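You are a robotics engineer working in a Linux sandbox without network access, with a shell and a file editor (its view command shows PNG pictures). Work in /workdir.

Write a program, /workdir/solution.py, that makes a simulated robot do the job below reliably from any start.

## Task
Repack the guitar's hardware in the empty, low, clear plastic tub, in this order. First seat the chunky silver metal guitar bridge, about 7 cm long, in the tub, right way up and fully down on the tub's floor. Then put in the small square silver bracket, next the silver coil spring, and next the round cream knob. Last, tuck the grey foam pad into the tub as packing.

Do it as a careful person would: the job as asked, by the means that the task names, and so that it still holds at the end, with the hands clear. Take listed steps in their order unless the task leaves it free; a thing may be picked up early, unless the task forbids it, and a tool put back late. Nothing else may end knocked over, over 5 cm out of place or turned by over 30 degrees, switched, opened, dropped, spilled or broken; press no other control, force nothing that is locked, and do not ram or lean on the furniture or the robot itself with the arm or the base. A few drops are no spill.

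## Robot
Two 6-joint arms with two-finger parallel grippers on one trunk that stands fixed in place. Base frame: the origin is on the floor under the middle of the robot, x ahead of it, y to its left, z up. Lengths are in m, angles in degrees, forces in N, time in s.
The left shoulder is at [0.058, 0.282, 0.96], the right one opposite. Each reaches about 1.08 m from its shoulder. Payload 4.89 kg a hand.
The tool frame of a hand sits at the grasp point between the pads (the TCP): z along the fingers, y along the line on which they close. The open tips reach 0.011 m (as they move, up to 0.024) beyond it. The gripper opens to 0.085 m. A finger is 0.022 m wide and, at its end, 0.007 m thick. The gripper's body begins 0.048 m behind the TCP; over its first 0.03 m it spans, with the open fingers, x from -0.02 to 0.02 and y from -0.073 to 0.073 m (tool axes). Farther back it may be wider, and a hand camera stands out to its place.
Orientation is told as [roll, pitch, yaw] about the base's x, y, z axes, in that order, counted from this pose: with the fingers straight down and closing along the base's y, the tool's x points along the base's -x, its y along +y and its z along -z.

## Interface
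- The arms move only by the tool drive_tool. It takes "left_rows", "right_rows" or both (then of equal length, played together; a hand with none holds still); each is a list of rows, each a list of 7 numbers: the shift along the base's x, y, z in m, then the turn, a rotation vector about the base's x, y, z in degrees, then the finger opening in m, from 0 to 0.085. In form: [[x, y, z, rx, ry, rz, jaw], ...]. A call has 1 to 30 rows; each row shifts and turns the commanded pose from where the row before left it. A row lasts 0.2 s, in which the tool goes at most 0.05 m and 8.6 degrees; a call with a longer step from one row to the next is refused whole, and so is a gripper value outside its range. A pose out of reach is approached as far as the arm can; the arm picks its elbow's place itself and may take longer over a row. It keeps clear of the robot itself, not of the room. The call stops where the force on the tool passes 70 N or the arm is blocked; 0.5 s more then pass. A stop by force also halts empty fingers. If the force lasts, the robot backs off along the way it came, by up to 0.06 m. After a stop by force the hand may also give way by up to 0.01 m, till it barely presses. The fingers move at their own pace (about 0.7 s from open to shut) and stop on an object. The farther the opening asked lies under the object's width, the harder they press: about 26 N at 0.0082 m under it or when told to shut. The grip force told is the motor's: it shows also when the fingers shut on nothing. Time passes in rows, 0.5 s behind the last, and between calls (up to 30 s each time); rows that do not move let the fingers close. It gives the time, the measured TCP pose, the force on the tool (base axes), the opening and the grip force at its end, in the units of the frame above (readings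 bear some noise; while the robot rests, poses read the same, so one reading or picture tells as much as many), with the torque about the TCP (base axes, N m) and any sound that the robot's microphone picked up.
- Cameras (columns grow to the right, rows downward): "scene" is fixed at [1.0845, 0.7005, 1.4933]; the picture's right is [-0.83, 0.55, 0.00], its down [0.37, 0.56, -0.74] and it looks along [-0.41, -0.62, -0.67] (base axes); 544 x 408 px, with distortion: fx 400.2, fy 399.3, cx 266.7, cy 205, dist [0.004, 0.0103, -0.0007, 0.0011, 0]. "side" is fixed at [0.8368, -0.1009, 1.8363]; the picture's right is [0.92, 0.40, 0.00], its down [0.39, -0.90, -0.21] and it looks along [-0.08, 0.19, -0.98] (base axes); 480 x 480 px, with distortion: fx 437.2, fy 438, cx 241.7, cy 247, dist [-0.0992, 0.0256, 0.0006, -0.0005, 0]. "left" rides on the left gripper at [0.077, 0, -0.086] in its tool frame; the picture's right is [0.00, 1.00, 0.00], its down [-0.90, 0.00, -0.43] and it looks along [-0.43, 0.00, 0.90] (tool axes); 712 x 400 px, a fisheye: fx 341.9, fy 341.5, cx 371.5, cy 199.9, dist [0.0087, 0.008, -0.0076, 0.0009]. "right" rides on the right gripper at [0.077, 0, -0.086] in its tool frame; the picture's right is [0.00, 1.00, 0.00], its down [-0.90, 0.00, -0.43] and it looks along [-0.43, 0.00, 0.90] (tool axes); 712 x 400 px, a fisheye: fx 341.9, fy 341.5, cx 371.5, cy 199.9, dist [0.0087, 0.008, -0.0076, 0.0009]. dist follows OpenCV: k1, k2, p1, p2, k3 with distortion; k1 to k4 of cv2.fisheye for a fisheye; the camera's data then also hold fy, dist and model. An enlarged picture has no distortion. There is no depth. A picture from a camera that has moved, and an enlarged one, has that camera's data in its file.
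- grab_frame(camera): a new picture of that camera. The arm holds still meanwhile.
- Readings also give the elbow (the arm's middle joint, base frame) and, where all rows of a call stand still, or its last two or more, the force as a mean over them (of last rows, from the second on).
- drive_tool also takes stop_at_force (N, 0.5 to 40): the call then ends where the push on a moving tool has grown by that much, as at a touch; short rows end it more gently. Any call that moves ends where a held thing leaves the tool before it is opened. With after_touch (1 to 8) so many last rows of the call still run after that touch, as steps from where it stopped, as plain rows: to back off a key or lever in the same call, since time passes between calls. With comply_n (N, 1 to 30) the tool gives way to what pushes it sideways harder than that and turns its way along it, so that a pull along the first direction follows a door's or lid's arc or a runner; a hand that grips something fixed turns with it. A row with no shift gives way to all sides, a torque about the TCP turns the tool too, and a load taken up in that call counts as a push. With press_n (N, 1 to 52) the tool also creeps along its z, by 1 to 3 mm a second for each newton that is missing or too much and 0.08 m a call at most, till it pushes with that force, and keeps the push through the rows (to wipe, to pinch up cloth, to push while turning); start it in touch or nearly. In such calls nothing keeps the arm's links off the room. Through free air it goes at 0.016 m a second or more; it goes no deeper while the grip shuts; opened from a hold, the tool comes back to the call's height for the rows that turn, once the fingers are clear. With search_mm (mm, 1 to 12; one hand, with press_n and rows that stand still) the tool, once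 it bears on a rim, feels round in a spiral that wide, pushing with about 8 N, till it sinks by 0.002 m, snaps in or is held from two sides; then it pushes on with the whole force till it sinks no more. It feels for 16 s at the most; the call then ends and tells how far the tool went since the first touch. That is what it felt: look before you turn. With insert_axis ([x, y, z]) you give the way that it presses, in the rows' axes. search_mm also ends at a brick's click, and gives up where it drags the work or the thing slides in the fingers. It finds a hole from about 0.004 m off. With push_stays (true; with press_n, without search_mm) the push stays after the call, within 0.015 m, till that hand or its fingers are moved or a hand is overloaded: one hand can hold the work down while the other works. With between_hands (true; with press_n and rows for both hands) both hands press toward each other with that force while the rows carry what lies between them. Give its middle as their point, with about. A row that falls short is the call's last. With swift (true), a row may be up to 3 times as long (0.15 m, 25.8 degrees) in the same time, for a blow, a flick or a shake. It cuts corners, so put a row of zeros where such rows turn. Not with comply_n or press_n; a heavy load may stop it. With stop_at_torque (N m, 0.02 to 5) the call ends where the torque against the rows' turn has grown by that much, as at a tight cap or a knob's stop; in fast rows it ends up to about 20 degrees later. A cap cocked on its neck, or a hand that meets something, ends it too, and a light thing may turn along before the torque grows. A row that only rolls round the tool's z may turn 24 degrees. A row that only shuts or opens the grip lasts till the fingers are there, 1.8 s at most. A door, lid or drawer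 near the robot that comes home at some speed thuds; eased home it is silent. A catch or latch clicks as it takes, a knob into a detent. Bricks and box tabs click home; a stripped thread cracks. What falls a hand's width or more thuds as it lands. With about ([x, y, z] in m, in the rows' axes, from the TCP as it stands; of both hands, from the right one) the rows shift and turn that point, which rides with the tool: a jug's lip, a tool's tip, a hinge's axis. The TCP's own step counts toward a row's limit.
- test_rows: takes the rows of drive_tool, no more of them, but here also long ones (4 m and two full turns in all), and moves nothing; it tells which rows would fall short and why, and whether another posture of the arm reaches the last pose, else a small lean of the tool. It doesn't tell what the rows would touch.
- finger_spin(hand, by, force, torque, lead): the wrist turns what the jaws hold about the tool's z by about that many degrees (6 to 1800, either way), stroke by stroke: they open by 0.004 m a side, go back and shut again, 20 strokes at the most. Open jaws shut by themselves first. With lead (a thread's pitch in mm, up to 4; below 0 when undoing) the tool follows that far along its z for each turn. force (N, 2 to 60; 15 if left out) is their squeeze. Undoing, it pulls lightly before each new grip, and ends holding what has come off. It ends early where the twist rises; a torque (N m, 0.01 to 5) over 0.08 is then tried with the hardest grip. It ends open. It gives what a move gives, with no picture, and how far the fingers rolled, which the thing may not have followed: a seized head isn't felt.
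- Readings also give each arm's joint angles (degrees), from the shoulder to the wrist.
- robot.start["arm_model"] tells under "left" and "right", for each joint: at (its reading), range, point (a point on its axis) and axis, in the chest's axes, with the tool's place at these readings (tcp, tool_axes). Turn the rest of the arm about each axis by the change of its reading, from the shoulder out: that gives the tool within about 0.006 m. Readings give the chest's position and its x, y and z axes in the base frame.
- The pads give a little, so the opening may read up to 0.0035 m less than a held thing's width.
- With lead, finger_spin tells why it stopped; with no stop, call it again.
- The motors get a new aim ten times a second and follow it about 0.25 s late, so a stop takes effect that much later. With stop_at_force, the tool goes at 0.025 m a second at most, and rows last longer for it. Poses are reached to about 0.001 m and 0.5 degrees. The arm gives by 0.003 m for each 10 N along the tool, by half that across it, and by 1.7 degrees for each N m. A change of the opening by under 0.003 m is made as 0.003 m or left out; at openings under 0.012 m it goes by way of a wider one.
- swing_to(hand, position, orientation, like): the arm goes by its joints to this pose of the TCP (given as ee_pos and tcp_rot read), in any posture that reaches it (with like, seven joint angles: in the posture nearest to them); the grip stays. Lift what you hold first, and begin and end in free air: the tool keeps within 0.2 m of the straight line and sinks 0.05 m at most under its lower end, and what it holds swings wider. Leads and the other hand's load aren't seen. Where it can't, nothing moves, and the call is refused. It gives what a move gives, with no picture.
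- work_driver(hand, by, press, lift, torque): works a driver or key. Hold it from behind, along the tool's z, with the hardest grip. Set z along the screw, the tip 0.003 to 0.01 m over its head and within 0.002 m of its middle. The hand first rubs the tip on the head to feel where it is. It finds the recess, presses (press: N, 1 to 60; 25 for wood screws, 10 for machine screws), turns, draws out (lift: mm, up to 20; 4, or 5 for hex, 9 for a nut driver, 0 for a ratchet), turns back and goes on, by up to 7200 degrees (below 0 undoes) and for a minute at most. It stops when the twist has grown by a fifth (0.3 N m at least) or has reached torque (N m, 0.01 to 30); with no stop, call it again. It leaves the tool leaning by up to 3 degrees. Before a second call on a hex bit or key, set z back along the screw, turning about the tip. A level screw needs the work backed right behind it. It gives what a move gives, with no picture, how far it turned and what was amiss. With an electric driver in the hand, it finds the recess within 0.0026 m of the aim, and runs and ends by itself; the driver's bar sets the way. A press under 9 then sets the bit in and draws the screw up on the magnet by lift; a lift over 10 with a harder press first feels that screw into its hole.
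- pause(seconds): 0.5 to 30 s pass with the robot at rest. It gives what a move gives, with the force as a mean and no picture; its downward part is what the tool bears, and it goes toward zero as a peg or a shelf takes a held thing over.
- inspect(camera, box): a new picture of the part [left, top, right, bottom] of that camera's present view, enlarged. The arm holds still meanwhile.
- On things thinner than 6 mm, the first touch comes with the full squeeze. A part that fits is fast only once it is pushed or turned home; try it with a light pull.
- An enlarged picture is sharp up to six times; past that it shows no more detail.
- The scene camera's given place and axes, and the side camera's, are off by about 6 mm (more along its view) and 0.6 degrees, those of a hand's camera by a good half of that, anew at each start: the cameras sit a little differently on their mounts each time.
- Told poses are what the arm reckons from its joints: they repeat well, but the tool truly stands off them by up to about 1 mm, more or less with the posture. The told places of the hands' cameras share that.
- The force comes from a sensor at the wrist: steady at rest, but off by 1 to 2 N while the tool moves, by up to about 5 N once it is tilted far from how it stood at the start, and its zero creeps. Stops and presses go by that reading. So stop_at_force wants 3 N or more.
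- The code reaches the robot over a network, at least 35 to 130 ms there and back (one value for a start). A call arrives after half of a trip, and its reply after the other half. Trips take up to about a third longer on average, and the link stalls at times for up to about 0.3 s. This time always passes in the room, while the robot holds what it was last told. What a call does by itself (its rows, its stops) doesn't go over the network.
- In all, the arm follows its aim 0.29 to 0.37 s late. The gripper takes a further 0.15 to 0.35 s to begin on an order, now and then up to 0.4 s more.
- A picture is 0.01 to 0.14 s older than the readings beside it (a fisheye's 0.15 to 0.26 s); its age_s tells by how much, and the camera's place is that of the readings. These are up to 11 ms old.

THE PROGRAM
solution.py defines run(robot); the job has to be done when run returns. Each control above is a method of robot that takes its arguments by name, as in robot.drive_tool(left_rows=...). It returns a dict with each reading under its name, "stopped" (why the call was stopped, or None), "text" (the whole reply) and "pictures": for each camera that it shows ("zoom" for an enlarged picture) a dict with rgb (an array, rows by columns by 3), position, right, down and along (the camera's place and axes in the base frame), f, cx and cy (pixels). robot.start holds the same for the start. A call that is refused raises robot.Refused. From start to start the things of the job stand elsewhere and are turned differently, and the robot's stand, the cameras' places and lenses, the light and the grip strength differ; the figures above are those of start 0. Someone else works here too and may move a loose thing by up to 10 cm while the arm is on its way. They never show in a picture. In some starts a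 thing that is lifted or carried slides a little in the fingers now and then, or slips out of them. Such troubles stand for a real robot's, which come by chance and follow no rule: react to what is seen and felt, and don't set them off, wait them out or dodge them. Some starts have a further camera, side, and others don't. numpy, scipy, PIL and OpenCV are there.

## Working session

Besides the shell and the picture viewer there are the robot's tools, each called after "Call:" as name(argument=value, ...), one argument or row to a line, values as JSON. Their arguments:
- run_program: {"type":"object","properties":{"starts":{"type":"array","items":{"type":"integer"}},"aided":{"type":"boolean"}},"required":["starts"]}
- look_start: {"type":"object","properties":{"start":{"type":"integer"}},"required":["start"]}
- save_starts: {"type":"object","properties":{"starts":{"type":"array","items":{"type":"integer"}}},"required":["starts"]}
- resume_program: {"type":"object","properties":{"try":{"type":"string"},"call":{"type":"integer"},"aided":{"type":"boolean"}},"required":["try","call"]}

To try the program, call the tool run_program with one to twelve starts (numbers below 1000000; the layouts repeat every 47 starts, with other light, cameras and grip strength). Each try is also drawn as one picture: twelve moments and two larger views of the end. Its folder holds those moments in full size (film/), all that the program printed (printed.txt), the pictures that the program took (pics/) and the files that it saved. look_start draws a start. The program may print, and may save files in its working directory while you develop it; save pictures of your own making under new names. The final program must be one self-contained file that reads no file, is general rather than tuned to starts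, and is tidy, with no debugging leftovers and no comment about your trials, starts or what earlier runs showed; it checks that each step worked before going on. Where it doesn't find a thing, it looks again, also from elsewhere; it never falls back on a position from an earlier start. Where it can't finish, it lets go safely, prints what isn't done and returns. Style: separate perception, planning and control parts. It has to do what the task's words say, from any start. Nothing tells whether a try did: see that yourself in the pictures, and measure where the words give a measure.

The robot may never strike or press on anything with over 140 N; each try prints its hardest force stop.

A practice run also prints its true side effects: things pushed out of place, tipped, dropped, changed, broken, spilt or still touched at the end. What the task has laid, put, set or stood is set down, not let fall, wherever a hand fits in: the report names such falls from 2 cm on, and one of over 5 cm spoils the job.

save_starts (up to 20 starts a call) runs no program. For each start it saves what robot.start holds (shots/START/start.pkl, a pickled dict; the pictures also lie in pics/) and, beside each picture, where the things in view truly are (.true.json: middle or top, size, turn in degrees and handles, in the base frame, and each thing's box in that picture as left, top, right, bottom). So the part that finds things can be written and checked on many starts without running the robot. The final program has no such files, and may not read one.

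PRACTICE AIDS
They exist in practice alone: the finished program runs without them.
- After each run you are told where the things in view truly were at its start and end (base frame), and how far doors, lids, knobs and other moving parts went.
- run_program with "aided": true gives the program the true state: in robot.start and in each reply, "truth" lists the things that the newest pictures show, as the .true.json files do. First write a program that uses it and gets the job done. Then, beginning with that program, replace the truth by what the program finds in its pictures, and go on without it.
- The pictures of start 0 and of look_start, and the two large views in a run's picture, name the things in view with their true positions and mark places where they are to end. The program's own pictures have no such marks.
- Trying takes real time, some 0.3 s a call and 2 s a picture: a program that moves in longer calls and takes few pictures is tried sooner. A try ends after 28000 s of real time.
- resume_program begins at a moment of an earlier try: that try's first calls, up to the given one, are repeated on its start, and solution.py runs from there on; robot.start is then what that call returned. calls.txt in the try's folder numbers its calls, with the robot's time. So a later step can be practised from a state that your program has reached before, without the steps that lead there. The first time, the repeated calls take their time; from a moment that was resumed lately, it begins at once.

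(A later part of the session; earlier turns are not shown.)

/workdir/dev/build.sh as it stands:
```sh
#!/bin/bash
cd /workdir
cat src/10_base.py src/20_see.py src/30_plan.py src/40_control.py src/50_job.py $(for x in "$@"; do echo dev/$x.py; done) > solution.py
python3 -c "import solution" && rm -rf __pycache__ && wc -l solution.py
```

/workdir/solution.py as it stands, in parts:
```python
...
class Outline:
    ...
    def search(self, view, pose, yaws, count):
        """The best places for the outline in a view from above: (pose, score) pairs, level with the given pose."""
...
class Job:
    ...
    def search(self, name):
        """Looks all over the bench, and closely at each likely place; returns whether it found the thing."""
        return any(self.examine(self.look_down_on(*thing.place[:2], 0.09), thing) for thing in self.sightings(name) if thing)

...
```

Call:
run_program(
  starts=[163,164,165,166,167,168,169,170,171,172,173,174],
  aided=true,
)

```text
start 163: the program ran to its end; ended at 228 s after 103 calls; force stops 0; side effects: none; picture: runs/024_start163/film.png
truly, at the start (base frame, m): guitar bridge middle [0.846, -0.076, 0.811], turned 131.0 degrees; clear hardware tub top [0.967, 0.017, 0.803], turned -2.0 degrees; jack bracket middle [0.921, 0.208, 0.802], turned 47.0 degrees; clear hardware tub middle [0.967, 0.017, 0.824], turned -6.0 degrees; tremolo spring middle [0.828, 0.409, 0.804], turned -147.0 degrees; control knob middle [0.825, 0.351, 0.806], turned -151.0 degrees; grey foam cleaning pad middle [0.98, 0.14, 0.814]
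truly, at the end (base frame, m): guitar bridge middle [0.963, 0.013, 0.815], turned 165.0 degrees; clear hardware tub top [0.967, 0.019, 0.803], turned -2.0 degrees; jack bracket middle [0.984, 0.014, 0.819], turned -15.0 degrees; clear hardware tub middle [0.967, 0.019, 0.824], turned -6.0 degrees; tremolo spring middle [0.947, 0.011, 0.821], turned 167.0 degrees; control knob middle [0.997, 0.008, 0.827], turned -146.0 degrees; grey foam cleaning pad middle [0.956, 0.037, 0.833]
truly, parts that move: third tuning peg turns from 0 (shut) to 360 (open) degrees: 0 at the start, 0 to 0 on the way, 0 at the end; second tuning peg turns from 0 (shut) to 360 (open) degrees: 0 at the start, 0 to 0 on the way, 0 at the end; first tuning peg turns from 0 (shut) to 360 (open) degrees: 0 at the start, 0 to 0 on the way, 0 at the end; sixth tuning peg turns from 0 (shut) to 360 (open) degrees: -0 at the start, -0 to -0 on the way, -0 at the end; fifth tuning peg turns from 0 (shut) to 360 (open) degrees: -0 at the start, -0 to -0 on the way, -0 at the end; fourth tuning peg turns from 0 (shut) to 360 (open) degrees: -0 at the start, -0 to -0 on the way, -0 at the end; third string post turns from 0 (shut) to 360 (open) degrees: 0 at the start, 0 to 0 on the way, 0 at the end; second string post turns from 0 (shut) to 360 (open) degrees: 0 at the start, 0 to 0 on the way, 0 at the end
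All five things are in tub. real 461 sim 228

start 164: the program ran to its end; ended at 246 s after 108 calls; force stops 0; side effects: none; picture: runs/024_start164/film.png
truly, at the start (base frame, m): guitar bridge middle [0.854, -0.12, 0.811], turned 56.0 degrees; clear hardware tub top [0.73, -0.025, 0.803], turned -42.0 degrees; jack bracket middle [0.707, -0.236, 0.802], turned -5.0 degrees; clear hardware tub middle [0.73, -0.025, 0.824], turned -46.0 degrees; tremolo spring middle [0.72, 0.228, 0.804], turned -75.0 degrees; control knob middle [0.739, 0.301, 0.806], turned -123.0 degrees; grey foam cleaning pad middle [0.734, 0.393, 0.814]; nine volt battery middle [0.815, -0.271, 0.808], turned -90.0 degrees
truly, at the end (base frame, m): guitar bridge middle [0.733, -0.022, 0.815], turned -42.0 degrees; clear hardware tub top [0.73, -0.025, 0.803], turned -43.0 degrees; jack bracket middle [0.754, -0.042, 0.818], turned -45.0 degrees; clear hardware tub middle [0.73, -0.025, 0.824], turned -47.0 degrees; tremolo spring middle [0.714, -0.036, 0.808], turned -46.0 degrees; control knob middle [0.756, -0.041, 0.826], turned -170.0 degrees; grey foam cleaning pad middle [0.718, -0.018, 0.832]; nine volt battery middle [0.815, -0.271, 0.808], turned -90.0 degrees
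truly, parts that move: control plate tone knob turns from 0 (shut) to 300 (open) degrees: 0 at the start, 0 to 0 on the way, 0 at the end; third tuning peg turns from 0 (shut) to 360 (open) degrees: 0 at the start, 0 to 0 on the way, 0 at the end; second tuning peg turns from 0 (shut) to 360 (open) degrees: 0 at the start, 0 to 0 on the way, 0 at the end; first tuning peg turns from 0 (shut) to 360 (open) degrees: 0 at the start, 0 to 0 on the way, 0 at the end; sixth tuning peg turns from 0 (shut) to 360 (open) degrees: -0 at the start, -0 to -0 on the way, -0 at the end; fifth tuning peg turns from 0 (shut) to 360 (open) degrees: -0 at the start, -0 to -0 on the way, -0 at the end; fourth tuning peg turns from 0 (shut) to 360 (open) degrees: -0 at the start, -0 to -0 on the way, -0 at the end
All five things are in tub. real 511 sim 246

start 165: the program ran to its end; ended at 262 s after 125 calls; force stops 0; side effects: none; picture: runs/024_start165/film.png
truly, at the start (base frame, m): guitar bridge middle [0.892, -0.128, 0.811], turned -112.0 degrees; clear hardware tub top [0.858, 0.056, 0.803], turned 141.0 degrees; jack bracket middle [0.903, -0.261, 0.802], turned 81.0 degrees; clear hardware tub middle [0.858, 0.056, 0.824], turned 137.0 degrees; tremolo spring middle [0.96, 0.242, 0.804], turned -167.0 degrees; control knob middle [0.785, -0.106, 0.806], turned -2.0 degrees; grey foam cleaning pad middle [0.795, 0.416, 0.814]
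truly, at the end (base frame, m): guitar bridge middle [0.854, 0.055, 0.815], turned 150.0 degrees; clear hardware tub top [0.857, 0.056, 0.803], turned 141.0 degrees; jack bracket middle [0.875, 0.051, 0.818], turned 61.0 degrees; clear hardware tub middle [0.857, 0.056, 0.824], turned 137.0 degrees; tremolo spring middle [0.856, 0.078, 0.808], turned 151.0 degrees; control knob middle [0.886, 0.042, 0.825], turned 3.0 degrees; grey foam cleaning pad middle [0.85, 0.067, 0.833]; nine volt battery middle [0.865, -0.288, 0.808], turned -91.0 degrees
truly, parts that move: third tuning peg turns from 0 (shut) to 360 (open) degrees: 0 at the start, 0 to 0 on the way, 0 at the end; control plate tone knob turns from 0 (shut) to 300 (open) degrees: 0 at the start, 0 to 0 on the way, 0 at the end; second tuning peg turns from 0 (shut) to 360 (open) degrees: 0 at the start, 0 to 0 on the way, 0 at the end; first tuning peg turns from 0 (shut) to 360 (open) degrees: 0 at the start, 0 to 0 on the way, 0 at the end; sixth tuning peg turns from 0 (shut) to 360 (open) degrees: -0 at the start, -0 to -0 on the way, -0 at the end; third string post turns from 0 (shut) to 360 (open) degrees: 0 at the start, 0 to 0 on the way, 0 at the end; second string post turns from 0 (shut) to 360 (open) degrees: 0 at the start, 0 to 0 on the way, 0 at the end; first string post turns from 0 (shut) to 360 (open) degrees: 0 at the start, 0 to 0 on the way, 0 at the end
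bracket: bracket slipped out | All five things are in tub. real 481 sim 262

start 166: the program ran to its end; ended at 275 s after 116 calls; force stops 0; side effects: none; picture: runs/024_start166/film.png
truly, at the start (base frame, m): guitar bridge middle [0.827, -0.167, 0.811], turned 100.0 degrees; clear hardware tub top [0.941, 0.015, 0.803], turned 21.0 degrees; jack bracket middle [0.891, -0.238, 0.802], turned 74.0 degrees; clear hardware tub middle [0.941, 0.015, 0.824], turned 17.0 degrees; tremolo spring middle [0.793, -0.06, 0.804], turned -111.0 degrees; control knob middle [0.764, 0.314, 0.806], turned -31.0 degrees; grey foam cleaning pad middle [0.764, 0.228, 0.814]
truly, at the end (base frame, m): guitar bridge middle [0.941, 0.016, 0.815], turned -163.0 degrees; clear hardware tub top [0.941, 0.015, 0.803], turned 21.0 degrees; jack bracket middle [0.912, 0.011, 0.818], turned 18.0 degrees; clear hardware tub middle [0.941, 0.015, 0.824], turned 17.0 degrees; tremolo spring middle [0.932, 0.043, 0.808], turned -163.0 degrees; control knob middle [0.91, 0.009, 0.826], turned -18.0 degrees; grey foam cleaning pad middle [0.951, 0.026, 0.832]
truly, parts that move: control plate tone knob turns from 0 (shut) to 300 (open) degrees: 0 at the start, 0 to 0 on the way, 0 at the end; ink pad lid turns from 0 (shut) to 115 (open) degrees: -0 at the start, -0 to -0 on the way, -0 at the end; third tuning peg turns from 0 (shut) to 360 (open) degrees: 0 at the start, 0 to 0 on the way, 0 at the end; second tuning peg turns from 0 (shut) to 360 (open) degrees: 0 at the start, 0 to 0 on the way, 0 at the end; sixth tuning peg turns from 0 (shut) to 360 (open) degrees: -0 at the start, -0 to -0 on the way, -0 at the end; control plate volume knob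 turns from 0 (shut) to 300 (open) degrees: 0 at the start, 0 to 0 on the way, 0 at the end; first tuning peg turns from 0 (shut) to 360 (open) degrees: 0 at the start, 0 to 0 on the way, 0 at the end; fifth tuning peg turns from 0 (shut) to 360 (open) degrees: -0 at the start, -0 to -0 on the way, -0 at the end
bridge: bridge lies elsewhere than planned | bridge: bridge slipped out | bracket: bracket slipped out | All five things are in tub. real 543 sim 275

start 167: the program ran to its end; ended at 275 s after 130 calls; force stops 0; side effects: none; picture: runs/024_start167/film.png
truly, at the start (base frame, m): guitar bridge middle [0.938, -0.197, 0.811], turned -6.0 degrees; clear hardware tub top [0.876, -0.018, 0.803], turned 151.0 degrees; jack bracket middle [0.777, -0.131, 0.802], turned 50.0 degrees; clear hardware tub middle [0.876, -0.018, 0.824], turned 147.0 degrees; tremolo spring middle [0.865, 0.139, 0.804], turned 165.0 degrees; control knob middle [0.9, 0.213, 0.806], turned -46.0 degrees; grey foam cleaning pad middle [0.792, 0.175, 0.814]
truly, at the end (base frame, m): guitar bridge middle [0.875, -0.017, 0.815], turned -36.0 degrees; clear hardware tub top [0.875, -0.019, 0.803], turned 151.0 degrees; jack bracket middle [0.848, -0.006, 0.818], turned -35.0 degrees; clear hardware tub middle [0.875, -0.019, 0.824], turned 147.0 degrees; tremolo spring middle [0.864, -0.038, 0.808], turned 147.0 degrees; control knob middle [0.849, -0.002, 0.826], turned -126.0 degrees; grey foam cleaning pad middle [0.883, -0.03, 0.832]
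truly, parts that move: control plate tone knob turns from 0 (shut) to 300 (open) degrees: 0 at the start, 0 to 0 on the way, 0 at the end; control plate volume knob turns from 0 (shut) to 300 (open) degrees: 0 at the start, 0 to 0 on the way, 0 at the end; third tuning peg turns from 0 (shut) to 360 (open) degrees: 0 at the start, 0 to 0 on the way, 0 at the end; second tuning peg turns from 0 (shut) to 360 (open) degrees: 0 at the start, 0 to 0 on the way, 0 at the end; first tuning peg turns from 0 (shut) to 360 (open) degrees: 0 at the start, 0 to 0 on the way, 0 at the end; sixth tuning peg turns from 0 (shut) to 360 (open) degrees: -0 at the start, -0 to -0 on the way, -0 at the end; fifth tuning peg turns from 0 (shut) to 360 (open) degrees: -0 at the start, -0 to -0 on the way, -0 at the end; third string post turns from 0 (shut) to 360 (open) degrees: 0 at the start, 0 to 0 on the way, 0 at the end
knob: knob slipped out x2 | All five things are in tub. real 512 sim 275

start 168: the program ran to its end; ended at 272 s after 119 calls; force stops 0; side effects: none; picture: runs/024_start168/film.png
truly, at the start (base frame, m): guitar bridge middle [0.982, -0.137, 0.811], turned 102.0 degrees; clear hardware tub top [0.902, -0.006, 0.803], turned 39.0 degrees; jack bracket middle [0.773, 0.005, 0.802], turned 176.0 degrees; clear hardware tub middle [0.902, -0.006, 0.824], turned 35.0 degrees; tremolo spring middle [0.89, 0.162, 0.804], turned -117.0 degrees; control knob middle [0.797, -0.059, 0.806], turned -149.0 degrees; grey foam cleaning pad middle [0.85, 0.327, 0.814]; nine volt battery middle [0.898, -0.252, 0.808], turned -90.0 degrees
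truly, at the end (base frame, m): guitar bridge middle [0.9, -0.005, 0.815], turned 32.0 degrees; clear hardware tub top [0.902, -0.006, 0.803], turned 39.0 degrees; jack bracket middle [0.881, -0.027, 0.818], turned -147.0 degrees; clear hardware tub middle [0.902, -0.006, 0.824], turned 35.0 degrees; tremolo spring middle [0.888, 0.015, 0.808], turned -144.0 degrees; control knob middle [0.879, -0.024, 0.826], turned -130.0 degrees; grey foam cleaning pad middle [0.916, -0.004, 0.832]
truly, parts that move: third tuning peg turns from 0 (shut) to 360 (open) degrees: 0 at the start, 0 to 0 on the way, 0 at the end; second tuning peg turns from 0 (shut) to 360 (open) degrees: 0 at the start, 0 to 0 on the way, 0 at the end; first tuning peg turns from 0 (shut) to 360 (open) degrees: 0 at the start, 0 to 0 on the way, 0 at the end; sixth tuning peg turns from 0 (shut) to 360 (open) degrees: -0 at the start, -0 to -0 on the way, -0 at the end; fifth tuning peg turns from 0 (shut) to 360 (open) degrees: -0 at the start, -0 to -0 on the way, -0 at the end; fourth tuning peg turns from 0 (shut) to 360 (open) degrees: -0 at the start, -0 to -0 on the way, -0 at the end; third string post turns from 0 (shut) to 360 (open) degrees: 0 at the start, 0 to 0 on the way, 0 at the end
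All five things are in tub. real 482 sim 272

start 169: the program ran to its end; ended at 227 s after 104 calls; force stops 0; side effects: none; picture: runs/024_start169/film.png
truly, at the start (base frame, m): guitar bridge middle [0.763, -0.081, 0.811], turned 55.0 degrees; clear hardware tub top [0.814, 0.09, 0.803], turned 132.0 degrees; jack bracket middle [0.747, -0.015, 0.802], turned 77.0 degrees; clear hardware tub middle [0.814, 0.09, 0.824], turned 128.0 degrees; tremolo spring middle [0.917, 0.179, 0.804], turned -93.0 degrees; control knob middle [0.854, 0.442, 0.806], turned 28.0 degrees; grey foam cleaning pad middle [0.749, 0.508, 0.814]; nine volt battery middle [0.815, -0.164, 0.808], turned -90.0 degrees
truly, at the end (base frame, m): guitar bridge middle [0.815, 0.09, 0.815], turned -48.0 degrees; clear hardware tub top [0.814, 0.09, 0.803], turned 132.0 degrees; jack bracket middle [0.832, 0.067, 0.818], turned 131.0 degrees; clear hardware tub middle [0.814, 0.09, 0.824], turned 128.0 degrees; tremolo spring middle [0.792, 0.071, 0.808], turned -51.0 degrees; control knob middle [0.832, 0.064, 0.825], turned -39.0 degrees; grey foam cleaning pad middle [0.801, 0.096, 0.832]
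truly, parts that move: third tuning peg turns from 0 (shut) to 360 (open) degrees: 0 at the start, 0 to 0 on the way, 0 at the end; second tuning peg turns from 0 (shut) to 360 (open) degrees: 0 at the start, 0 to 0 on the way, 0 at the end; first tuning peg turns from 0 (shut) to 360 (open) degrees: 0 at the start, 0 to 0 on the way, 0 at the end; sixth tuning peg turns from 0 (shut) to 360 (open) degrees: -0 at the start, -0 to -0 on the way, -0 at the end; fifth tuning peg turns from 0 (shut) to 360 (open) degrees: -0 at the start, -0 to -0 on the way, -0 at the end; fourth tuning peg turns from 0 (shut) to 360 (open) degrees: -0 at the start, -0 to -0 on the way, -0 at the end
All five things are in tub. real 452 sim 226

start 170: the program ran to its end; ended at 238 s after 106 calls; force stops 0; side effects: none; picture: runs/024_start170/film.png
truly, at the start (base frame, m): guitar bridge middle [0.888, -0.17, 0.811], turned -60.0 degrees; clear hardware tub top [0.826, -0.049, 0.803], turned -18.0 degrees; jack bracket middle [0.924, -0.094, 0.802], turned -49.0 degrees; clear hardware tub middle [0.826, -0.049, 0.824], turned -22.0 degrees; tremolo spring middle [1.045, 0.037, 0.804], turned 79.0 degrees; control knob middle [0.977, 0.178, 0.806], turned 33.0 degrees; grey foam cleaning pad middle [0.847, 0.174, 0.814]
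truly, at the end (base frame, m): guitar bridge middle [0.828, -0.046, 0.815], turned -19.0 degrees; clear hardware tub top [0.826, -0.049, 0.803], turned -18.0 degrees; jack bracket middle [0.851, -0.058, 0.818], turned -20.0 degrees; clear hardware tub middle [0.826, -0.049, 0.824], turned -22.0 degrees; tremolo spring middle [0.82, -0.065, 0.808], turned -21.0 degrees; control knob middle [0.855, -0.062, 0.825], turned 14.0 degrees; grey foam cleaning pad middle [0.812, -0.047, 0.832]
truly, parts that move: third tuning peg turns from 0 (shut) to 360 (open) degrees: 0 at the start, 0 to 0 on the way, 0 at the end; control plate tone knob turns from 0 (shut) to 300 (open) degrees: 0 at the start, 0 to 0 on the way, 0 at the end; third string post turns from 0 (shut) to 360 (open) degrees: 0 at the start, 0 to 0 on the way, 0 at the end; second tuning peg turns from 0 (shut) to 360 (open) degrees: 0 at the start, 0 to 0 on the way, 0 at the end; sixth string post turns from 0 (shut) to 360 (open) degrees: -0 at the start, -0 to -0 on the way, -0 at the end; second string post turns from 0 (shut) to 360 (open) degrees: 0 at the start, 0 to 0 on the way, 0 at the end; first tuning peg turns from 0 (shut) to 360 (open) degrees: 0 at the start, 0 to 0 on the way, 0 at the end; first string post turns from 0 (shut) to 360 (open) degrees: 0 at the start, 0 to 0 on the way, 0 at the end
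All five things are in tub. real 472 sim 238

start 171: the program ran to its end; ended at 232 s after 105 calls; force stops 0; side effects: none; picture: runs/024_start171/film.png
truly, at the start (base frame, m): guitar bridge middle [0.862, -0.177, 0.811], turned -81.0 degrees; clear hardware tub top [0.785, 0.069, 0.803], turned 6.0 degrees; jack bracket middle [0.749, -0.113, 0.802], turned 39.0 degrees; clear hardware tub middle [0.785, 0.069, 0.824], turned 2.0 degrees; tremolo spring middle [0.877, 0.03, 0.804], turned 129.0 degrees; control knob middle [0.895, 0.114, 0.806], turned 105.0 degrees; grey foam cleaning pad middle [0.938, 0.238, 0.814]
truly, at the end (base frame, m): guitar bridge middle [0.785, 0.072, 0.815], turned -1.0 degrees; clear hardware tub top [0.785, 0.069, 0.803], turned 6.0 degrees; jack bracket middle [0.756, 0.066, 0.818], turned 0.0 degrees; clear hardware tub middle [0.785, 0.069, 0.824], turned 2.0 degrees; tremolo spring middle [0.786, 0.053, 0.808], turned -177.0 degrees; control knob middle [0.753, 0.069, 0.825], turned 115.0 degrees; grey foam cleaning pad middle [0.798, 0.066, 0.832]; nine volt battery middle [0.865, -0.339, 0.808], turned -90.0 degrees
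truly, parts that move: ink pad lid turns from 0 (shut) to 115 (open) degrees: -0 at the start, -0 to -0 on the way, -0 at the end; third tuning peg turns from 0 (shut) to 360 (open) degrees: 0 at the start, 0 to 0 on the way, 0 at the end; second tuning peg turns from 0 (shut) to 360 (open) degrees: 0 at the start, 0 to 0 on the way, 0 at the end; first tuning peg turns from 0 (shut) to 360 (open) degrees: 0 at the start, 0 to 0 on the way, 0 at the end; third string post turns from 0 (shut) to 360 (open) degrees: 0 at the start, 0 to 0 on the way, 0 at the end; second string post turns from 0 (shut) to 360 (open) degrees: 0 at the start, 0 to 0 on the way, 0 at the end; fifth string post turns from 0 (shut) to 360 (open) degrees: -0 at the start, -0 to -0 on the way, -0 at the end; fourth string post turns from 0 (shut) to 360 (open) degrees: -0 at the start, -0 to -0 on the way, -0 at the end
All five things are in tub. real 460 sim 232

start 172: the program ran to its end; ended at 270 s after 121 calls; force stops 0; side effects: none; picture: runs/024_start172/film.png
truly, at the start (base frame, m): guitar bridge middle [0.769, -0.195, 0.811], turned 177.0 degrees; clear hardware tub top [0.951, -0.133, 0.803], turned -99.0 degrees; jack bracket middle [0.782, -0.335, 0.802], turned 172.0 degrees; clear hardware tub middle [0.951, -0.133, 0.824], turned -103.0 degrees; tremolo spring middle [0.975, 0.14, 0.804], turned -61.0 degrees; control knob middle [0.793, 0.21, 0.806], turned -17.0 degrees; grey foam cleaning pad middle [0.86, 0.091, 0.814]; nine volt battery middle [0.865, -0.399, 0.808], turned -90.0 degrees
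truly, at the end (base frame, m): guitar bridge middle [0.953, -0.133, 0.815], turned -100.0 degrees; clear hardware tub top [0.951, -0.133, 0.803], turned -99.0 degrees; jack bracket middle [0.94, -0.158, 0.819], turned -129.0 degrees; clear hardware tub middle [0.951, -0.133, 0.824], turned -103.0 degrees; tremolo spring middle [0.929, -0.126, 0.808], turned 77.0 degrees; control knob middle [0.944, -0.163, 0.827], turned 34.0 degrees; grey foam cleaning pad middle [0.948, -0.118, 0.833]; nine volt battery middle [0.865, -0.399, 0.808], turned -90.0 degrees
truly, parts that move: control plate tone knob turns from 0 (shut) to 300 (open) degrees: 0 at the start, 0 to 0 on the way, 0 at the end; third tuning peg turns from 0 (shut) to 360 (open) degrees: 0 at the start, 0 to 0 on the way, 0 at the end; ink pad lid turns from 0 (shut) to 115 (open) degrees: -0 at the start, -0 to -0 on the way, -0 at the end; control plate volume knob turns from 0 (shut) to 300 (open) degrees: 0 at the start, 0 to 0 on the way, 0 at the end; second tuning peg turns from 0 (shut) to 360 (open) degrees: 0 at the start, 0 to 0 on the way, 0 at the end; first tuning peg turns from 0 (shut) to 360 (open) degrees: 0 at the start, 0 to 0 on the way, 0 at the end; sixth tuning peg turns from 0 (shut) to 360 (open) degrees: -0 at the start, -0 to -0 on the way, -0 at the end; fifth tuning peg turns from 0 (shut) to 360 (open) degrees: -0 at the start, -0 to -0 on the way, -0 at the end
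All five things are in tub. real 474 sim 270

start 173: the program ran to its end; ended at 265 s after 117 calls; force stops 0; side effects: none; picture: runs/024_start173/film.png
truly, at the start (base frame, m): guitar bridge middle [0.89, -0.15, 0.811], turned 64.0 degrees; clear hardware tub top [0.816, -0.017, 0.803], turned 70.0 degrees; jack bracket middle [0.946, -0.173, 0.802], turned 95.0 degrees; clear hardware tub middle [0.816, -0.017, 0.824], turned 66.0 degrees; tremolo spring middle [0.939, 0.065, 0.804], turned 14.0 degrees; control knob middle [0.891, 0.137, 0.806], turned -3.0 degrees; grey foam cleaning pad middle [0.885, 0.21, 0.814]
truly, at the end (base frame, m): guitar bridge middle [0.815, -0.017, 0.815], turned 62.0 degrees; clear hardware tub top [0.816, -0.017, 0.803], turned 70.0 degrees; jack bracket middle [0.806, -0.045, 0.819], turned 152.0 degrees; clear hardware tub middle [0.816, -0.017, 0.824], turned 66.0 degrees; tremolo spring middle [0.795, -0.005, 0.808], turned 62.0 degrees; control knob middle [0.808, -0.046, 0.827], turned 79.0 degrees; grey foam cleaning pad middle [0.827, -0.008, 0.832]; nine volt battery middle [0.865, -0.332, 0.808], turned -90.0 degrees
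truly, parts that move: control plate tone knob turns from 0 (shut) to 300 (open) degrees: 0 at the start, 0 to 0 on the way, 0 at the end; control plate volume knob turns from 0 (shut) to 300 (open) degrees: 0 at the start, 0 to 0 on the way, 0 at the end; third tuning peg turns from 0 (shut) to 360 (open) degrees: 0 at the start, 0 to 0 on the way, 0 at the end; second tuning peg turns from 0 (shut) to 360 (open) degrees: 0 at the start, 0 to 0 on the way, 0 at the end; first tuning peg turns from 0 (shut) to 360 (open) degrees: 0 at the start, 0 to 0 on the way, 0 at the end; sixth tuning peg turns from 0 (shut) to 360 (open) degrees: -0 at the start, -0 to -0 on the way, -0 at the end; fifth tuning peg turns from 0 (shut) to 360 (open) degrees: -0 at the start, -0 to -0 on the way, -0 at the end; third string post turns from 0 (shut) to 360 (open) degrees: 0 at the start, 0 to 0 on the way, 0 at the end
bridge: bridge slipped out | All five things are in tub. real 518 sim 265

start 174: the program ran to its end; ended at 235 s after 107 calls; force stops 0; side effects: none; picture: runs/024_start174/film.png
truly, at the start (base frame, m): guitar bridge middle [0.813, -0.365, 0.811], turned -99.0 degrees; clear hardware tub top [0.814, -0.173, 0.803], turned 11.0 degrees; jack bracket middle [0.831, -0.293, 0.802], turned 70.0 degrees; clear hardware tub middle [0.814, -0.173, 0.824], turned 7.0 degrees; tremolo spring middle [0.947, -0.362, 0.804], turned 163.0 degrees; control knob middle [0.914, 0.07, 0.806], turned 4.0 degrees; grey foam cleaning pad middle [0.853, 0.116, 0.814]; nine volt battery middle [0.865, -0.536, 0.808], turned -90.0 degrees
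truly, at the end (base frame, m): guitar bridge middle [0.814, -0.176, 0.815], turned -170.0 degrees; clear hardware tub top [0.813, -0.173, 0.803], turned 12.0 degrees; jack bracket middle [0.785, -0.174, 0.818], turned 9.0 degrees; clear hardware tub middle [0.813, -0.173, 0.824], turned 8.0 degrees; tremolo spring middle [0.816, -0.153, 0.808], turned -164.0 degrees; control knob middle [0.782, -0.178, 0.825], turned -19.0 degrees; grey foam cleaning pad middle [0.826, -0.168, 0.832]; nine volt battery middle [0.865, -0.536, 0.808], turned -90.0 degrees
truly, parts that move: ink pad lid turns from 0 (shut) to 115 (open) degrees: -0 at the start, -0 to -0 on the way, -0 at the end; control plate volume knob turns from 0 (shut) to 300 (open) degrees: 0 at the start, 0 to 0 on the way, 0 at the end; third tuning peg turns from 0 (shut) to 360 (open) degrees: 0 at the start, 0 to 0 on the way, 0 at the end; second tuning peg turns from 0 (shut) to 360 (open) degrees: 0 at the start, 0 to 0 on the way, 0 at the end; first tuning peg turns from 0 (shut) to 360 (open) degrees: 0 at the start, 0 to 0 on the way, 0 at the end; sixth tuning peg turns from 0 (shut) to 360 (open) degrees: -0 at the start, -0 to -0 on the way, -0 at the end; fifth tuning peg turns from 0 (shut) to 360 (open) degrees: -0 at the start, -0 to -0 on the way, -0 at the end; fourth tuning peg turns from 0 (shut) to 360 (open) degrees: -0 at the start, -0 to -0 on the way, -0 at the end
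All five things are in tub. real 474 sim 235
```

```bash
cd /workdir; for s in 165 166 167 173; do echo == $s; grep -B4 -A9 "slipped out" runs/024_start$s/trace.txt | grep -vE "inspect|grab_frame" | cut -c1-150; done | head -120
```

```text
== 165
      #40 t98 r 8r d[ 0  0 56] j9 -> [ 903.3 -259.1  883.5] w20.8 g35.5 f[0.2, -0.8, -0.4]  
put_in(right, Drop(at [875.  55. 816.] y60 fall0 c4))
      #41 t100 r 16r d[-28 315  -1] j9 -> [888.5 -95.1 882. ] w9.6 g0.0 f[0.2, -1.0, 0.2] stopped in row 7 (right hand): the held thing left the tool;
      #42 t101 r 2r d[0 0 0] j9 -> [888.3 -94.7 881.9] w9.6 g0.0 f[0.1, -0.7, 0.2]  
bracket: the bracket slipped out
      #43 t102 r 4r d[ 0  0 11] j9 -> [888.3 -94.3 892.5] w9.6 g0.0 f[0.3, -0.3, -0.1]  
account_for(right)
      #44 t104 r 3r d[0 0 0] j85 -> [888.3 -94.2 892.5] w84.8 g0.0 f[0.4, -0.4, -0.2]  
examine(right, bracket[888.1 -95.4 855. ] y70 t0.1 s0.00 [err [-8.9 42.7 54.8] yaw 26.4 @44])
  look_closely -> (bracket[ 897.6 -136.   800. ] y45 t0.0 s0.92 [err [ 0.6  2.  -0.1] yaw 0.6 @45], .)
pack(bracket)
take(Pick(right bracket[ 897.6 -136.   800. ] y45 t0.0 s0.92 [err [ 0.6  2.  -0.1] yaw 0.6 @45] w21 lean15 c3))
      #46 t108 r 9r d[ 10 -41 -13] j85 -> [ 898.  -135.9  880.1] w84.8 g0.1 f[-0.4, -0.1, 0.1]  
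== 166
      #17 t58 r 8r d[ 0  0 57] j22 -> [ 783.  -248.9  885.4] w34.0 g23.5 f[0.4, 0.4, -2.1]  
put_in(right, Drop(at [937.  11. 803.] y-163 fall0 c3))
      #18 t60 r 20r d[147 258   0] j22 -> [ 867.7 -102.1  890.7] w21.8 g0.0 f[0.4, -0.4, -0.1] stopped in row 10 (right hand): the held thing left the
      #19 t61 r 2r d[0 0 0] j22 -> [ 867.7 -102.2  890.7] w21.8 g0.0 f[0.1, -0.7, -0.1]  
bridge: the bridge slipped out
account_for(right)
      #20 t63 r 3r d[0 0 0] j85 -> [ 867.7 -102.2  890.7] w85.1 g0.0 f[-0.1, -0.6, -0.4]  
examine(right, bridge[ 870.5 -103.2  860.5] y154 t6.5 s0.00 [err [18.6 41.2 60.2] yaw 26.9 @20])
  look_closely -> (bridge[ 853.  -143.9  800. ] y127 t0.0 s0.97 [err [-0.   1.1 -0.2] yaw -0.2 @21], .)
pack(bridge)
take(Pick(right bridge[ 853.  -143.9  800. ] y127 t0.0 s0.97 [err [-0.   1.1 -0.2] yaw -0.2 @21] w34 lean20 c2))
      #22 t70 r 9r d[-19 -37 -10] j85 -> [ 849.1 -138.6  880.3] w85.1 g0.0 f[0.6, -0.3, -0.4]  
--
  look_closely -> (tub[939.6  14.4 800. ] y17 t0.0 s0.85 [err [-1.4 -0.6  0. ] yaw -0.2 @47], .)
set_down(right, Drop(at [911.  14. 816.] y17 fall0 c2), 0.0050)
      #48 t132 r 14r d[  0  -1 -42] j9 F4 -> [911.5  14.2 845.4] w9.6 g0.1 f[0.1, -0.7, 1.5] stopped in row 12 (right hand): the held thing left the t
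      #49 t133 r 2r d[0 0 0] j9 -> [911.4  14.2 845.4] w9.6 g0.1 f[0.0, -0.7, 1.1]  
bracket: the bracket slipped out
      #50 t135 r 7r d[ 0  0 47] j9 -> [911.6  14.3 892.2] w9.6 g0.1 f[0.1, -0.8, -0.4]  
account_for(right)
      #51 t138 r 3r d[0 0 0] j85 -> [911.6  14.3 892.2] w85.1 g0.1 f[-0.1, -0.8, -0.4]  
examine(right, bracket[910.9  13.9 818.5] y17 t0.4 s0.00 [err [-2.1  2.9  2.3] yaw -2.2 @51])
  look_closely -> (tub[940.   14.3 800. ] y17 t0.0 s0.92 [err [-1.  -0.7  0. ] yaw -0.3 @52], .)
== 167
      #70 t156 l 3r d[0 0 0] j12 -> [898.2 213.1 828.2] w23.5 g35.1 f[-0.3, -0.5, 0.6]  
  close_on -> True
      #71 t158 l 8r d[ 0  0 56] j12 -> [897.7 213.3 884. ] w11.6 g0.1 f[-0.2, -0.4, -1.0] stopped in row 8 (left hand): the held thing left the tool; 
      #72 t159 l 2r d[0 0 0] j12 -> [897.7 213.3 884. ] w11.6 g0.1 f[-0.3, -0.4, -1.0]  
knob: the knob slipped out
      #73 t161 l 4r d[0 0 7] j12 -> [897.6 213.4 891.4] w11.6 g0.0 f[-0.4, -0.5, -0.8]  
account_for(left)
      #74 t163 l 3r d[0 0 0] j85 -> [897.6 213.4 891.4] w85.3 g0.0 f[-0.4, -0.4, -0.8]  
examine(left, knob[899.1 213.1 856. ] y-0 t0.6 s0.00 [err [16.1  4.1 56.1] yaw 57.0 @74])
  look_closely -> (knob[883.2 208.8 800. ] y-0 t0.0 s0.95 [err [ 0.2 -0.2  0.1] yaw 57.0 @75], .)
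pack(knob)
take(Pick(left knob[883.2 208.8 800. ] y-0 t0.0 s0.95 [err [ 0.2 -0.2  0.1] yaw 57.0 @75] w24 lean5 c1))
      #76 t166 l 6r d[-16  -5 -13] j85 -> [881.4 208.5 877.9] w85.3 g0.0 f[-0.2, -0.3, -0.1]  
--
      #81 t176 l 8r d[ 0  0 57] j12 -> [881.5 208.4 884.6] w23.5 g35.2 f[-0.2, -0.1, -1.0]  
put_in(left, Drop(at [849.  -7. 816.] y-33 fall4 c3))
      #82 t178 l 13r d[ -34 -214   -1] j12 -> [851.4  20.2 883.4] w11.9 g0.0 f[-0.2, 0.2, -0.4] stopped in row 9 (left hand): the held thing left the 
      #83 t179 l 2r d[0 0 0] j12 -> [851.4  20.  883.2] w11.9 g0.0 f[-0.4, 0.2, -0.4]  
knob: the knob slipped out
      #84 t181 l 4r d[0 0 8] j12 -> [851.5  20.  891.5] w11.9 g0.1 f[-0.3, -0.6, -0.8]  
account_for(left)
      #85 t183 l 3r d[0 0 0] j85 -> [851.5  20.  891.5] w85.3 g0.1 f[-0.2, -0.5, -0.9]  
examine(left, knob[852.5  19.3 855.2] y-29 t0.5 s0.00 [err [  3.6 -64.7  55.3] yaw 73.8 @85])
  look_closely -> (tub[875.  -18.5 800. ] y-33 t0.0 s0.84 [err [0.  1.5 0. ] yaw -0.1 @86], .)
== 173
      #13 t43 r 3r d[0 0 0] j22 -> [ 889.8 -150.5  829.6] w34.1 g34.7 f[0.1, 0.5, 0.5]  
  close_on -> True
      #14 t45 r 8r d[ 0  0 56] j22 -> [ 890.  -150.4  885.4] w22.3 g0.1 f[-0.3, 0.4, 0.3] stopped in row 7 (right hand): the held thing left the tool;
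      #15 t46 r 2r d[0 0 0] j22 -> [ 889.8 -150.4  885.4] w22.3 g0.0 f[-0.2, 0.2, 0.1]  
bridge: the bridge slipped out
      #16 t48 r 4r d[0 0 5] j22 -> [ 889.7 -150.4  890.7] w22.3 g0.1 f[-0.3, 0.3, 0.2]  
account_for(right)
      #17 t50 r 3r d[0 0 0] j85 -> [ 889.7 -150.4  890.6] w85.2 g0.2 f[-0.2, 0.3, 0.3]  
examine(right, bridge[ 890.  -150.5  856. ] y64 t0.4 s0.00 [err [13.9 -7.5 55.8] yaw -14.1 @17])
  look_closely -> (bridge[ 876.4 -144.1  800. ] y78 t0.0 s0.98 [err [ 0.4 -1.1 -0.2] yaw -0.3 @18], .)
pack(bridge)
take(Pick(right bridge[ 876.4 -144.1  800. ] y78 t0.0 s0.98 [err [ 0.4 -1.1 -0.2] yaw -0.3 @18] w34 lean0 c0))
      #19 t57 r 7r d[-13   6 -14] j85 -> [ 876.3 -143.8  876.8] w85.2 g0.1 f[-0.7, 0.0, 0.0]  
```

View /workdir/runs/024_start163/film.png

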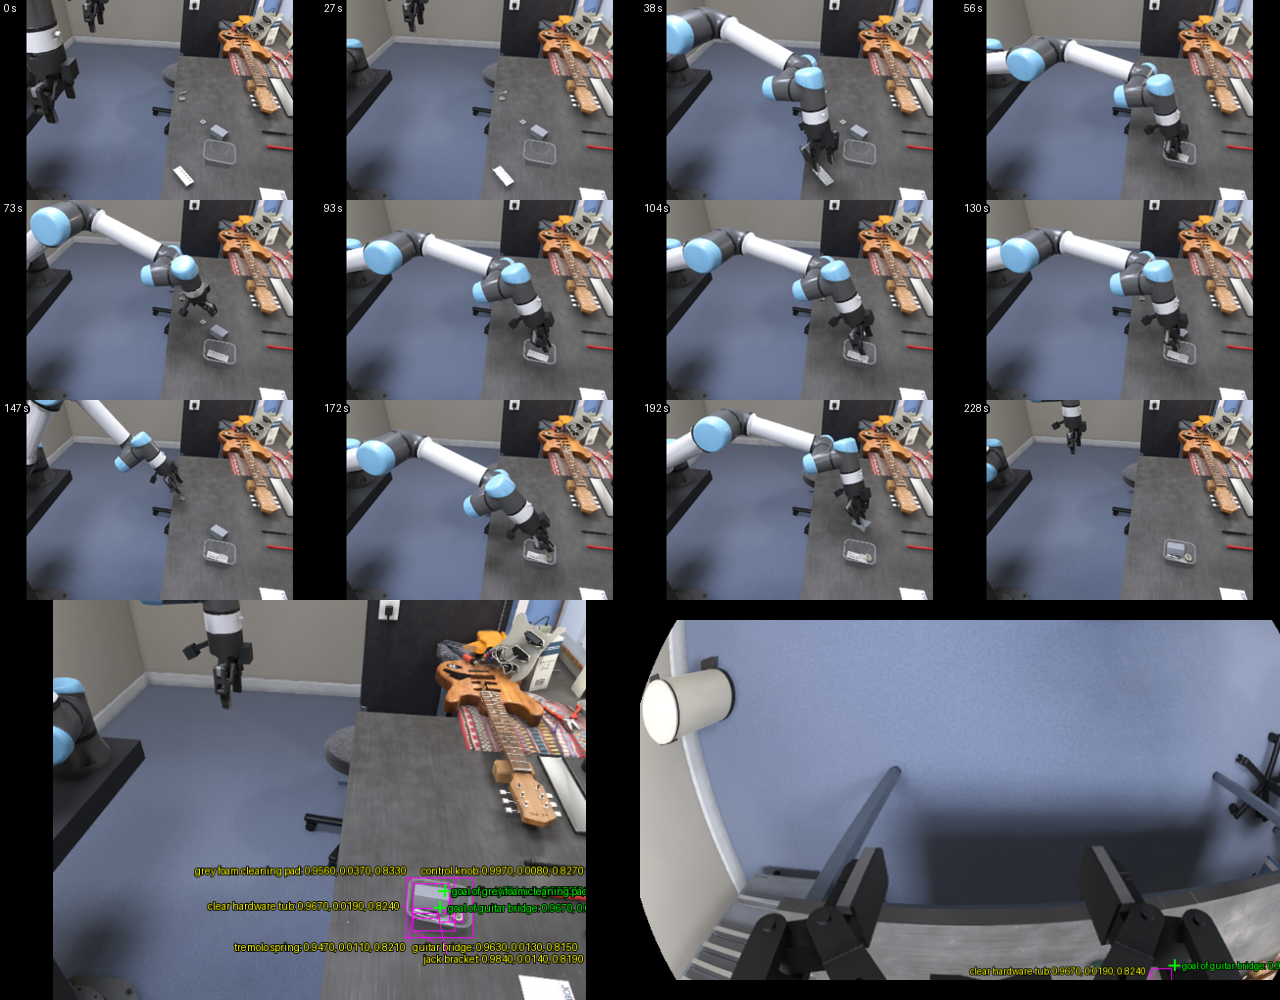

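```bash
cd /workdir; dev/build.sh; python3 - <<'E'
import ast,re,collections
src=open('solution.py').read(); t=ast.parse(src)
defs=set()
for n in ast.walk(t):
    if isinstance(n,(ast.FunctionDef,ast.ClassDef)): defs.add(n.name)
    if isinstance(n,ast.Name) and isinstance(n.ctx,ast.Store): defs.add(n.id)
    if isinstance(n,ast.Attribute) and isinstance(n.ctx,ast.Store): defs.add(n.attr)
    if isinstance(n,ast.alias): defs.add(n.asname or n.name)
loads=collections.Counter()
for n in ast.walk(t):
    if isinstance(n,ast.Name) and isinstance(n.ctx,ast.Load): loads[n.id]+=1
    if isinstance(n,ast.Attribute) and isinstance(n.ctx,ast.Load): loads[n.attr]+=1
print('unused:',[d for d in defs if not loads[d]])
for f in ast.walk(t):
    if isinstance(f,ast.FunctionDef):
        used={n.id for n in ast.walk(f) if isinstance(n,ast.Name) and isinstance(n.ctx,ast.Load)}
        st={n.id for n in ast.walk(f) if isinstance(n,ast.Name) and isinstance(n.ctx,ast.Store)}|{a.arg for a in f.args.args}
        u=st-used-{'_','self','cls'}
        if u: print(f.name,u)
L=src.split('\n')
print('long',sum(len(l)>120 for l in L),max(map(len,L)))
print([l for l in L if re.search(r'open\(|pickle|truth|debug|trial|TODO|start \d|import os',l)])
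E
awk 'length>120 {print FILENAME":"FNR": "$0}' src/*.py
```

```text
1633 solution.py
unused: ['_', 'run', '__init__']
long 28 143
[]
src/20_see.py:29:         pose[:3, :3] = Rotation.from_matrix(np.array([picture["right"], picture["down"], picture["along"]]).T).as_matrix()
src/20_see.py:46:             x, y = x * gain + 2 * k[2] * x * y + k[3] * (r2 + 2 * x * x), y * gain + 2 * k[3] * x * y + k[2] * (r2 + 2 * y * y)
src/20_see.py:47:         return np.stack([self.lens["f"] * x + self.lens["cx"], self.lens.get("fy", self.lens["f"]) * y + self.lens["cy"]], -1)
src/20_see.py:69:         return View(sample(smooth, pixels), shift(*self.place) @ axes, {"f": z, "cx": nx - x, "cy": ny - y}, sample(self.clear, pixels))
src/20_see.py:76:         return self.redrawn(middle, half, cell, turn("z", np.degrees(np.arctan2(y, x))) @ turn("y", np.degrees(np.arctan2(np.hypot(x, y), z))))
src/20_see.py:211:     lines = [polyline([(x, opening / 2 / MM + y, tip_reach(opening) / MM - s) for x, y, s in piece], 1) * MM for piece in pieces]
src/20_see.py:253:         return Outline(rounded_rectangle(length, width, 2.7 * MM, height, MM), circle(0, 0, height, 3.5 * MM, 0.7 * MM)[::-1])
src/20_see.py:258:                        circle(0, 0, height - MM, 4.35 * MM, 1.2 * MM), circle(0, 0, height - MM, 2.7 * MM, 1.2 * MM)[::-1])
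src/20_see.py:267: DETAIL = {"tub": 0.6 * MM, "bridge": 0.5 * MM, "bracket": 0.4 * MM, "spring": 1.0 * MM, "knob": 0.4 * MM, "pad": 0.9 * MM}
src/20_see.py:296:     colours = [np.log(sample(view.rgb, view.project(points)[None])[0][view.shows(points)] + 10) for points in (own, ring)]
src/20_see.py:326:     return max((measure(view, hit, free) for guess in guesses for hit in spot(view, guess, half, 3)), key=lambda fit: fit.score)
src/20_see.py:485:             if hit.score * apart > 0.65 * SURE[name] and (name != "spring" or apart > 0.8) and not count_at(hit, likely, 0.01):
src/20_see.py:522:                 guesses = ways_to_lie(max((hit for guess in guesses for hit in spot(wide, guess, 0.13, 4)), key=self._promise))
src/30_plan.py:132:         "bridge": [(side, width, 0, (BLOCK[2], PLATE_TOP), tips, cost) for side in (0, 180) for tips, cost in ((6 * MM, 0), (8.5 * MM, 1))]
src/30_plan.py:138:         "pad": [(side, gap, 0, (0, height), height - depth, cost + extra) for side, gap, cost in ((0, width, 0), (90, length, 6))
src/30_plan.py:158:         pad = np.array([(x, 0, tip_reach(gap) - s) for x in np.linspace(-11, 11, 45) * MM for s in np.arange(60) * MM / 2])
src/30_plan.py:160:         rise = tips - (6 * MM * np.sin(np.radians(abs(lean))) if thing.name == "bridge" and gap == width else 0) - pad[:, 2].min()
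src/30_plan.py:174:     reliefs = [Relief(things, thing.place, 0.16, margin) for things, margin in (([], 0), (others, MM), (others, 6 * MM))]
src/30_plan.py:187:                 picks.append(Pick(hand, replace(thing, pose=poses[spin]), grip, tools[spin], options[option][0], costs.min()))
src/30_plan.py:270:     return best_transfer([Pick(hand, thing, grip, grip.tool, 0, grip.cost) for hand in SIDE for grip in grips_for(thing)], seating)
src/30_plan.py:305:     """Seats for a toppled bridge: best so far round that it tips onto its block, else lying well for the turning grip."""
src/30_plan.py:342:         bumps = any(np.linalg.norm(other.place - moved.place) < min(np.linalg.norm(other.place - tub.place), 0.055 + other.size[0] / 2)
src/40_control.py:83:             self.move(plan_route(self.hand, self.pose, goal, self.points, self.safe_height), 0.03 if self.held else 0.045)
src/50_job.py:45:         self.inside[thing.name] = replace(thing, pose=np.linalg.inv(self.tub.pose) @ shift(z=height) @ on_bench(thing).pose)
src/50_job.py:48:         return thing.name != "tub" and np.linalg.norm(thing.place[:2] - self.locate("tub").place[:2]) < 0.065 + thing.size[0] / 2
src/50_job.py:92:         return any(self.examine(self.look_down_on(*thing.place[:2], 0.09), thing) for thing in self.sightings(name) if thing)
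src/50_job.py:165:         if (thing.size, thing.roll) != (pick.thing.size, pick.thing.roll) or not is_near(tool, pick.tool, 0.015, 12) or \
src/50_job.py:265:             if (confirmed or is_near(aim, arm.hover_over(drop.tool), 0.025, 25)) and self.set_down(arm, drop, tolerance):
```

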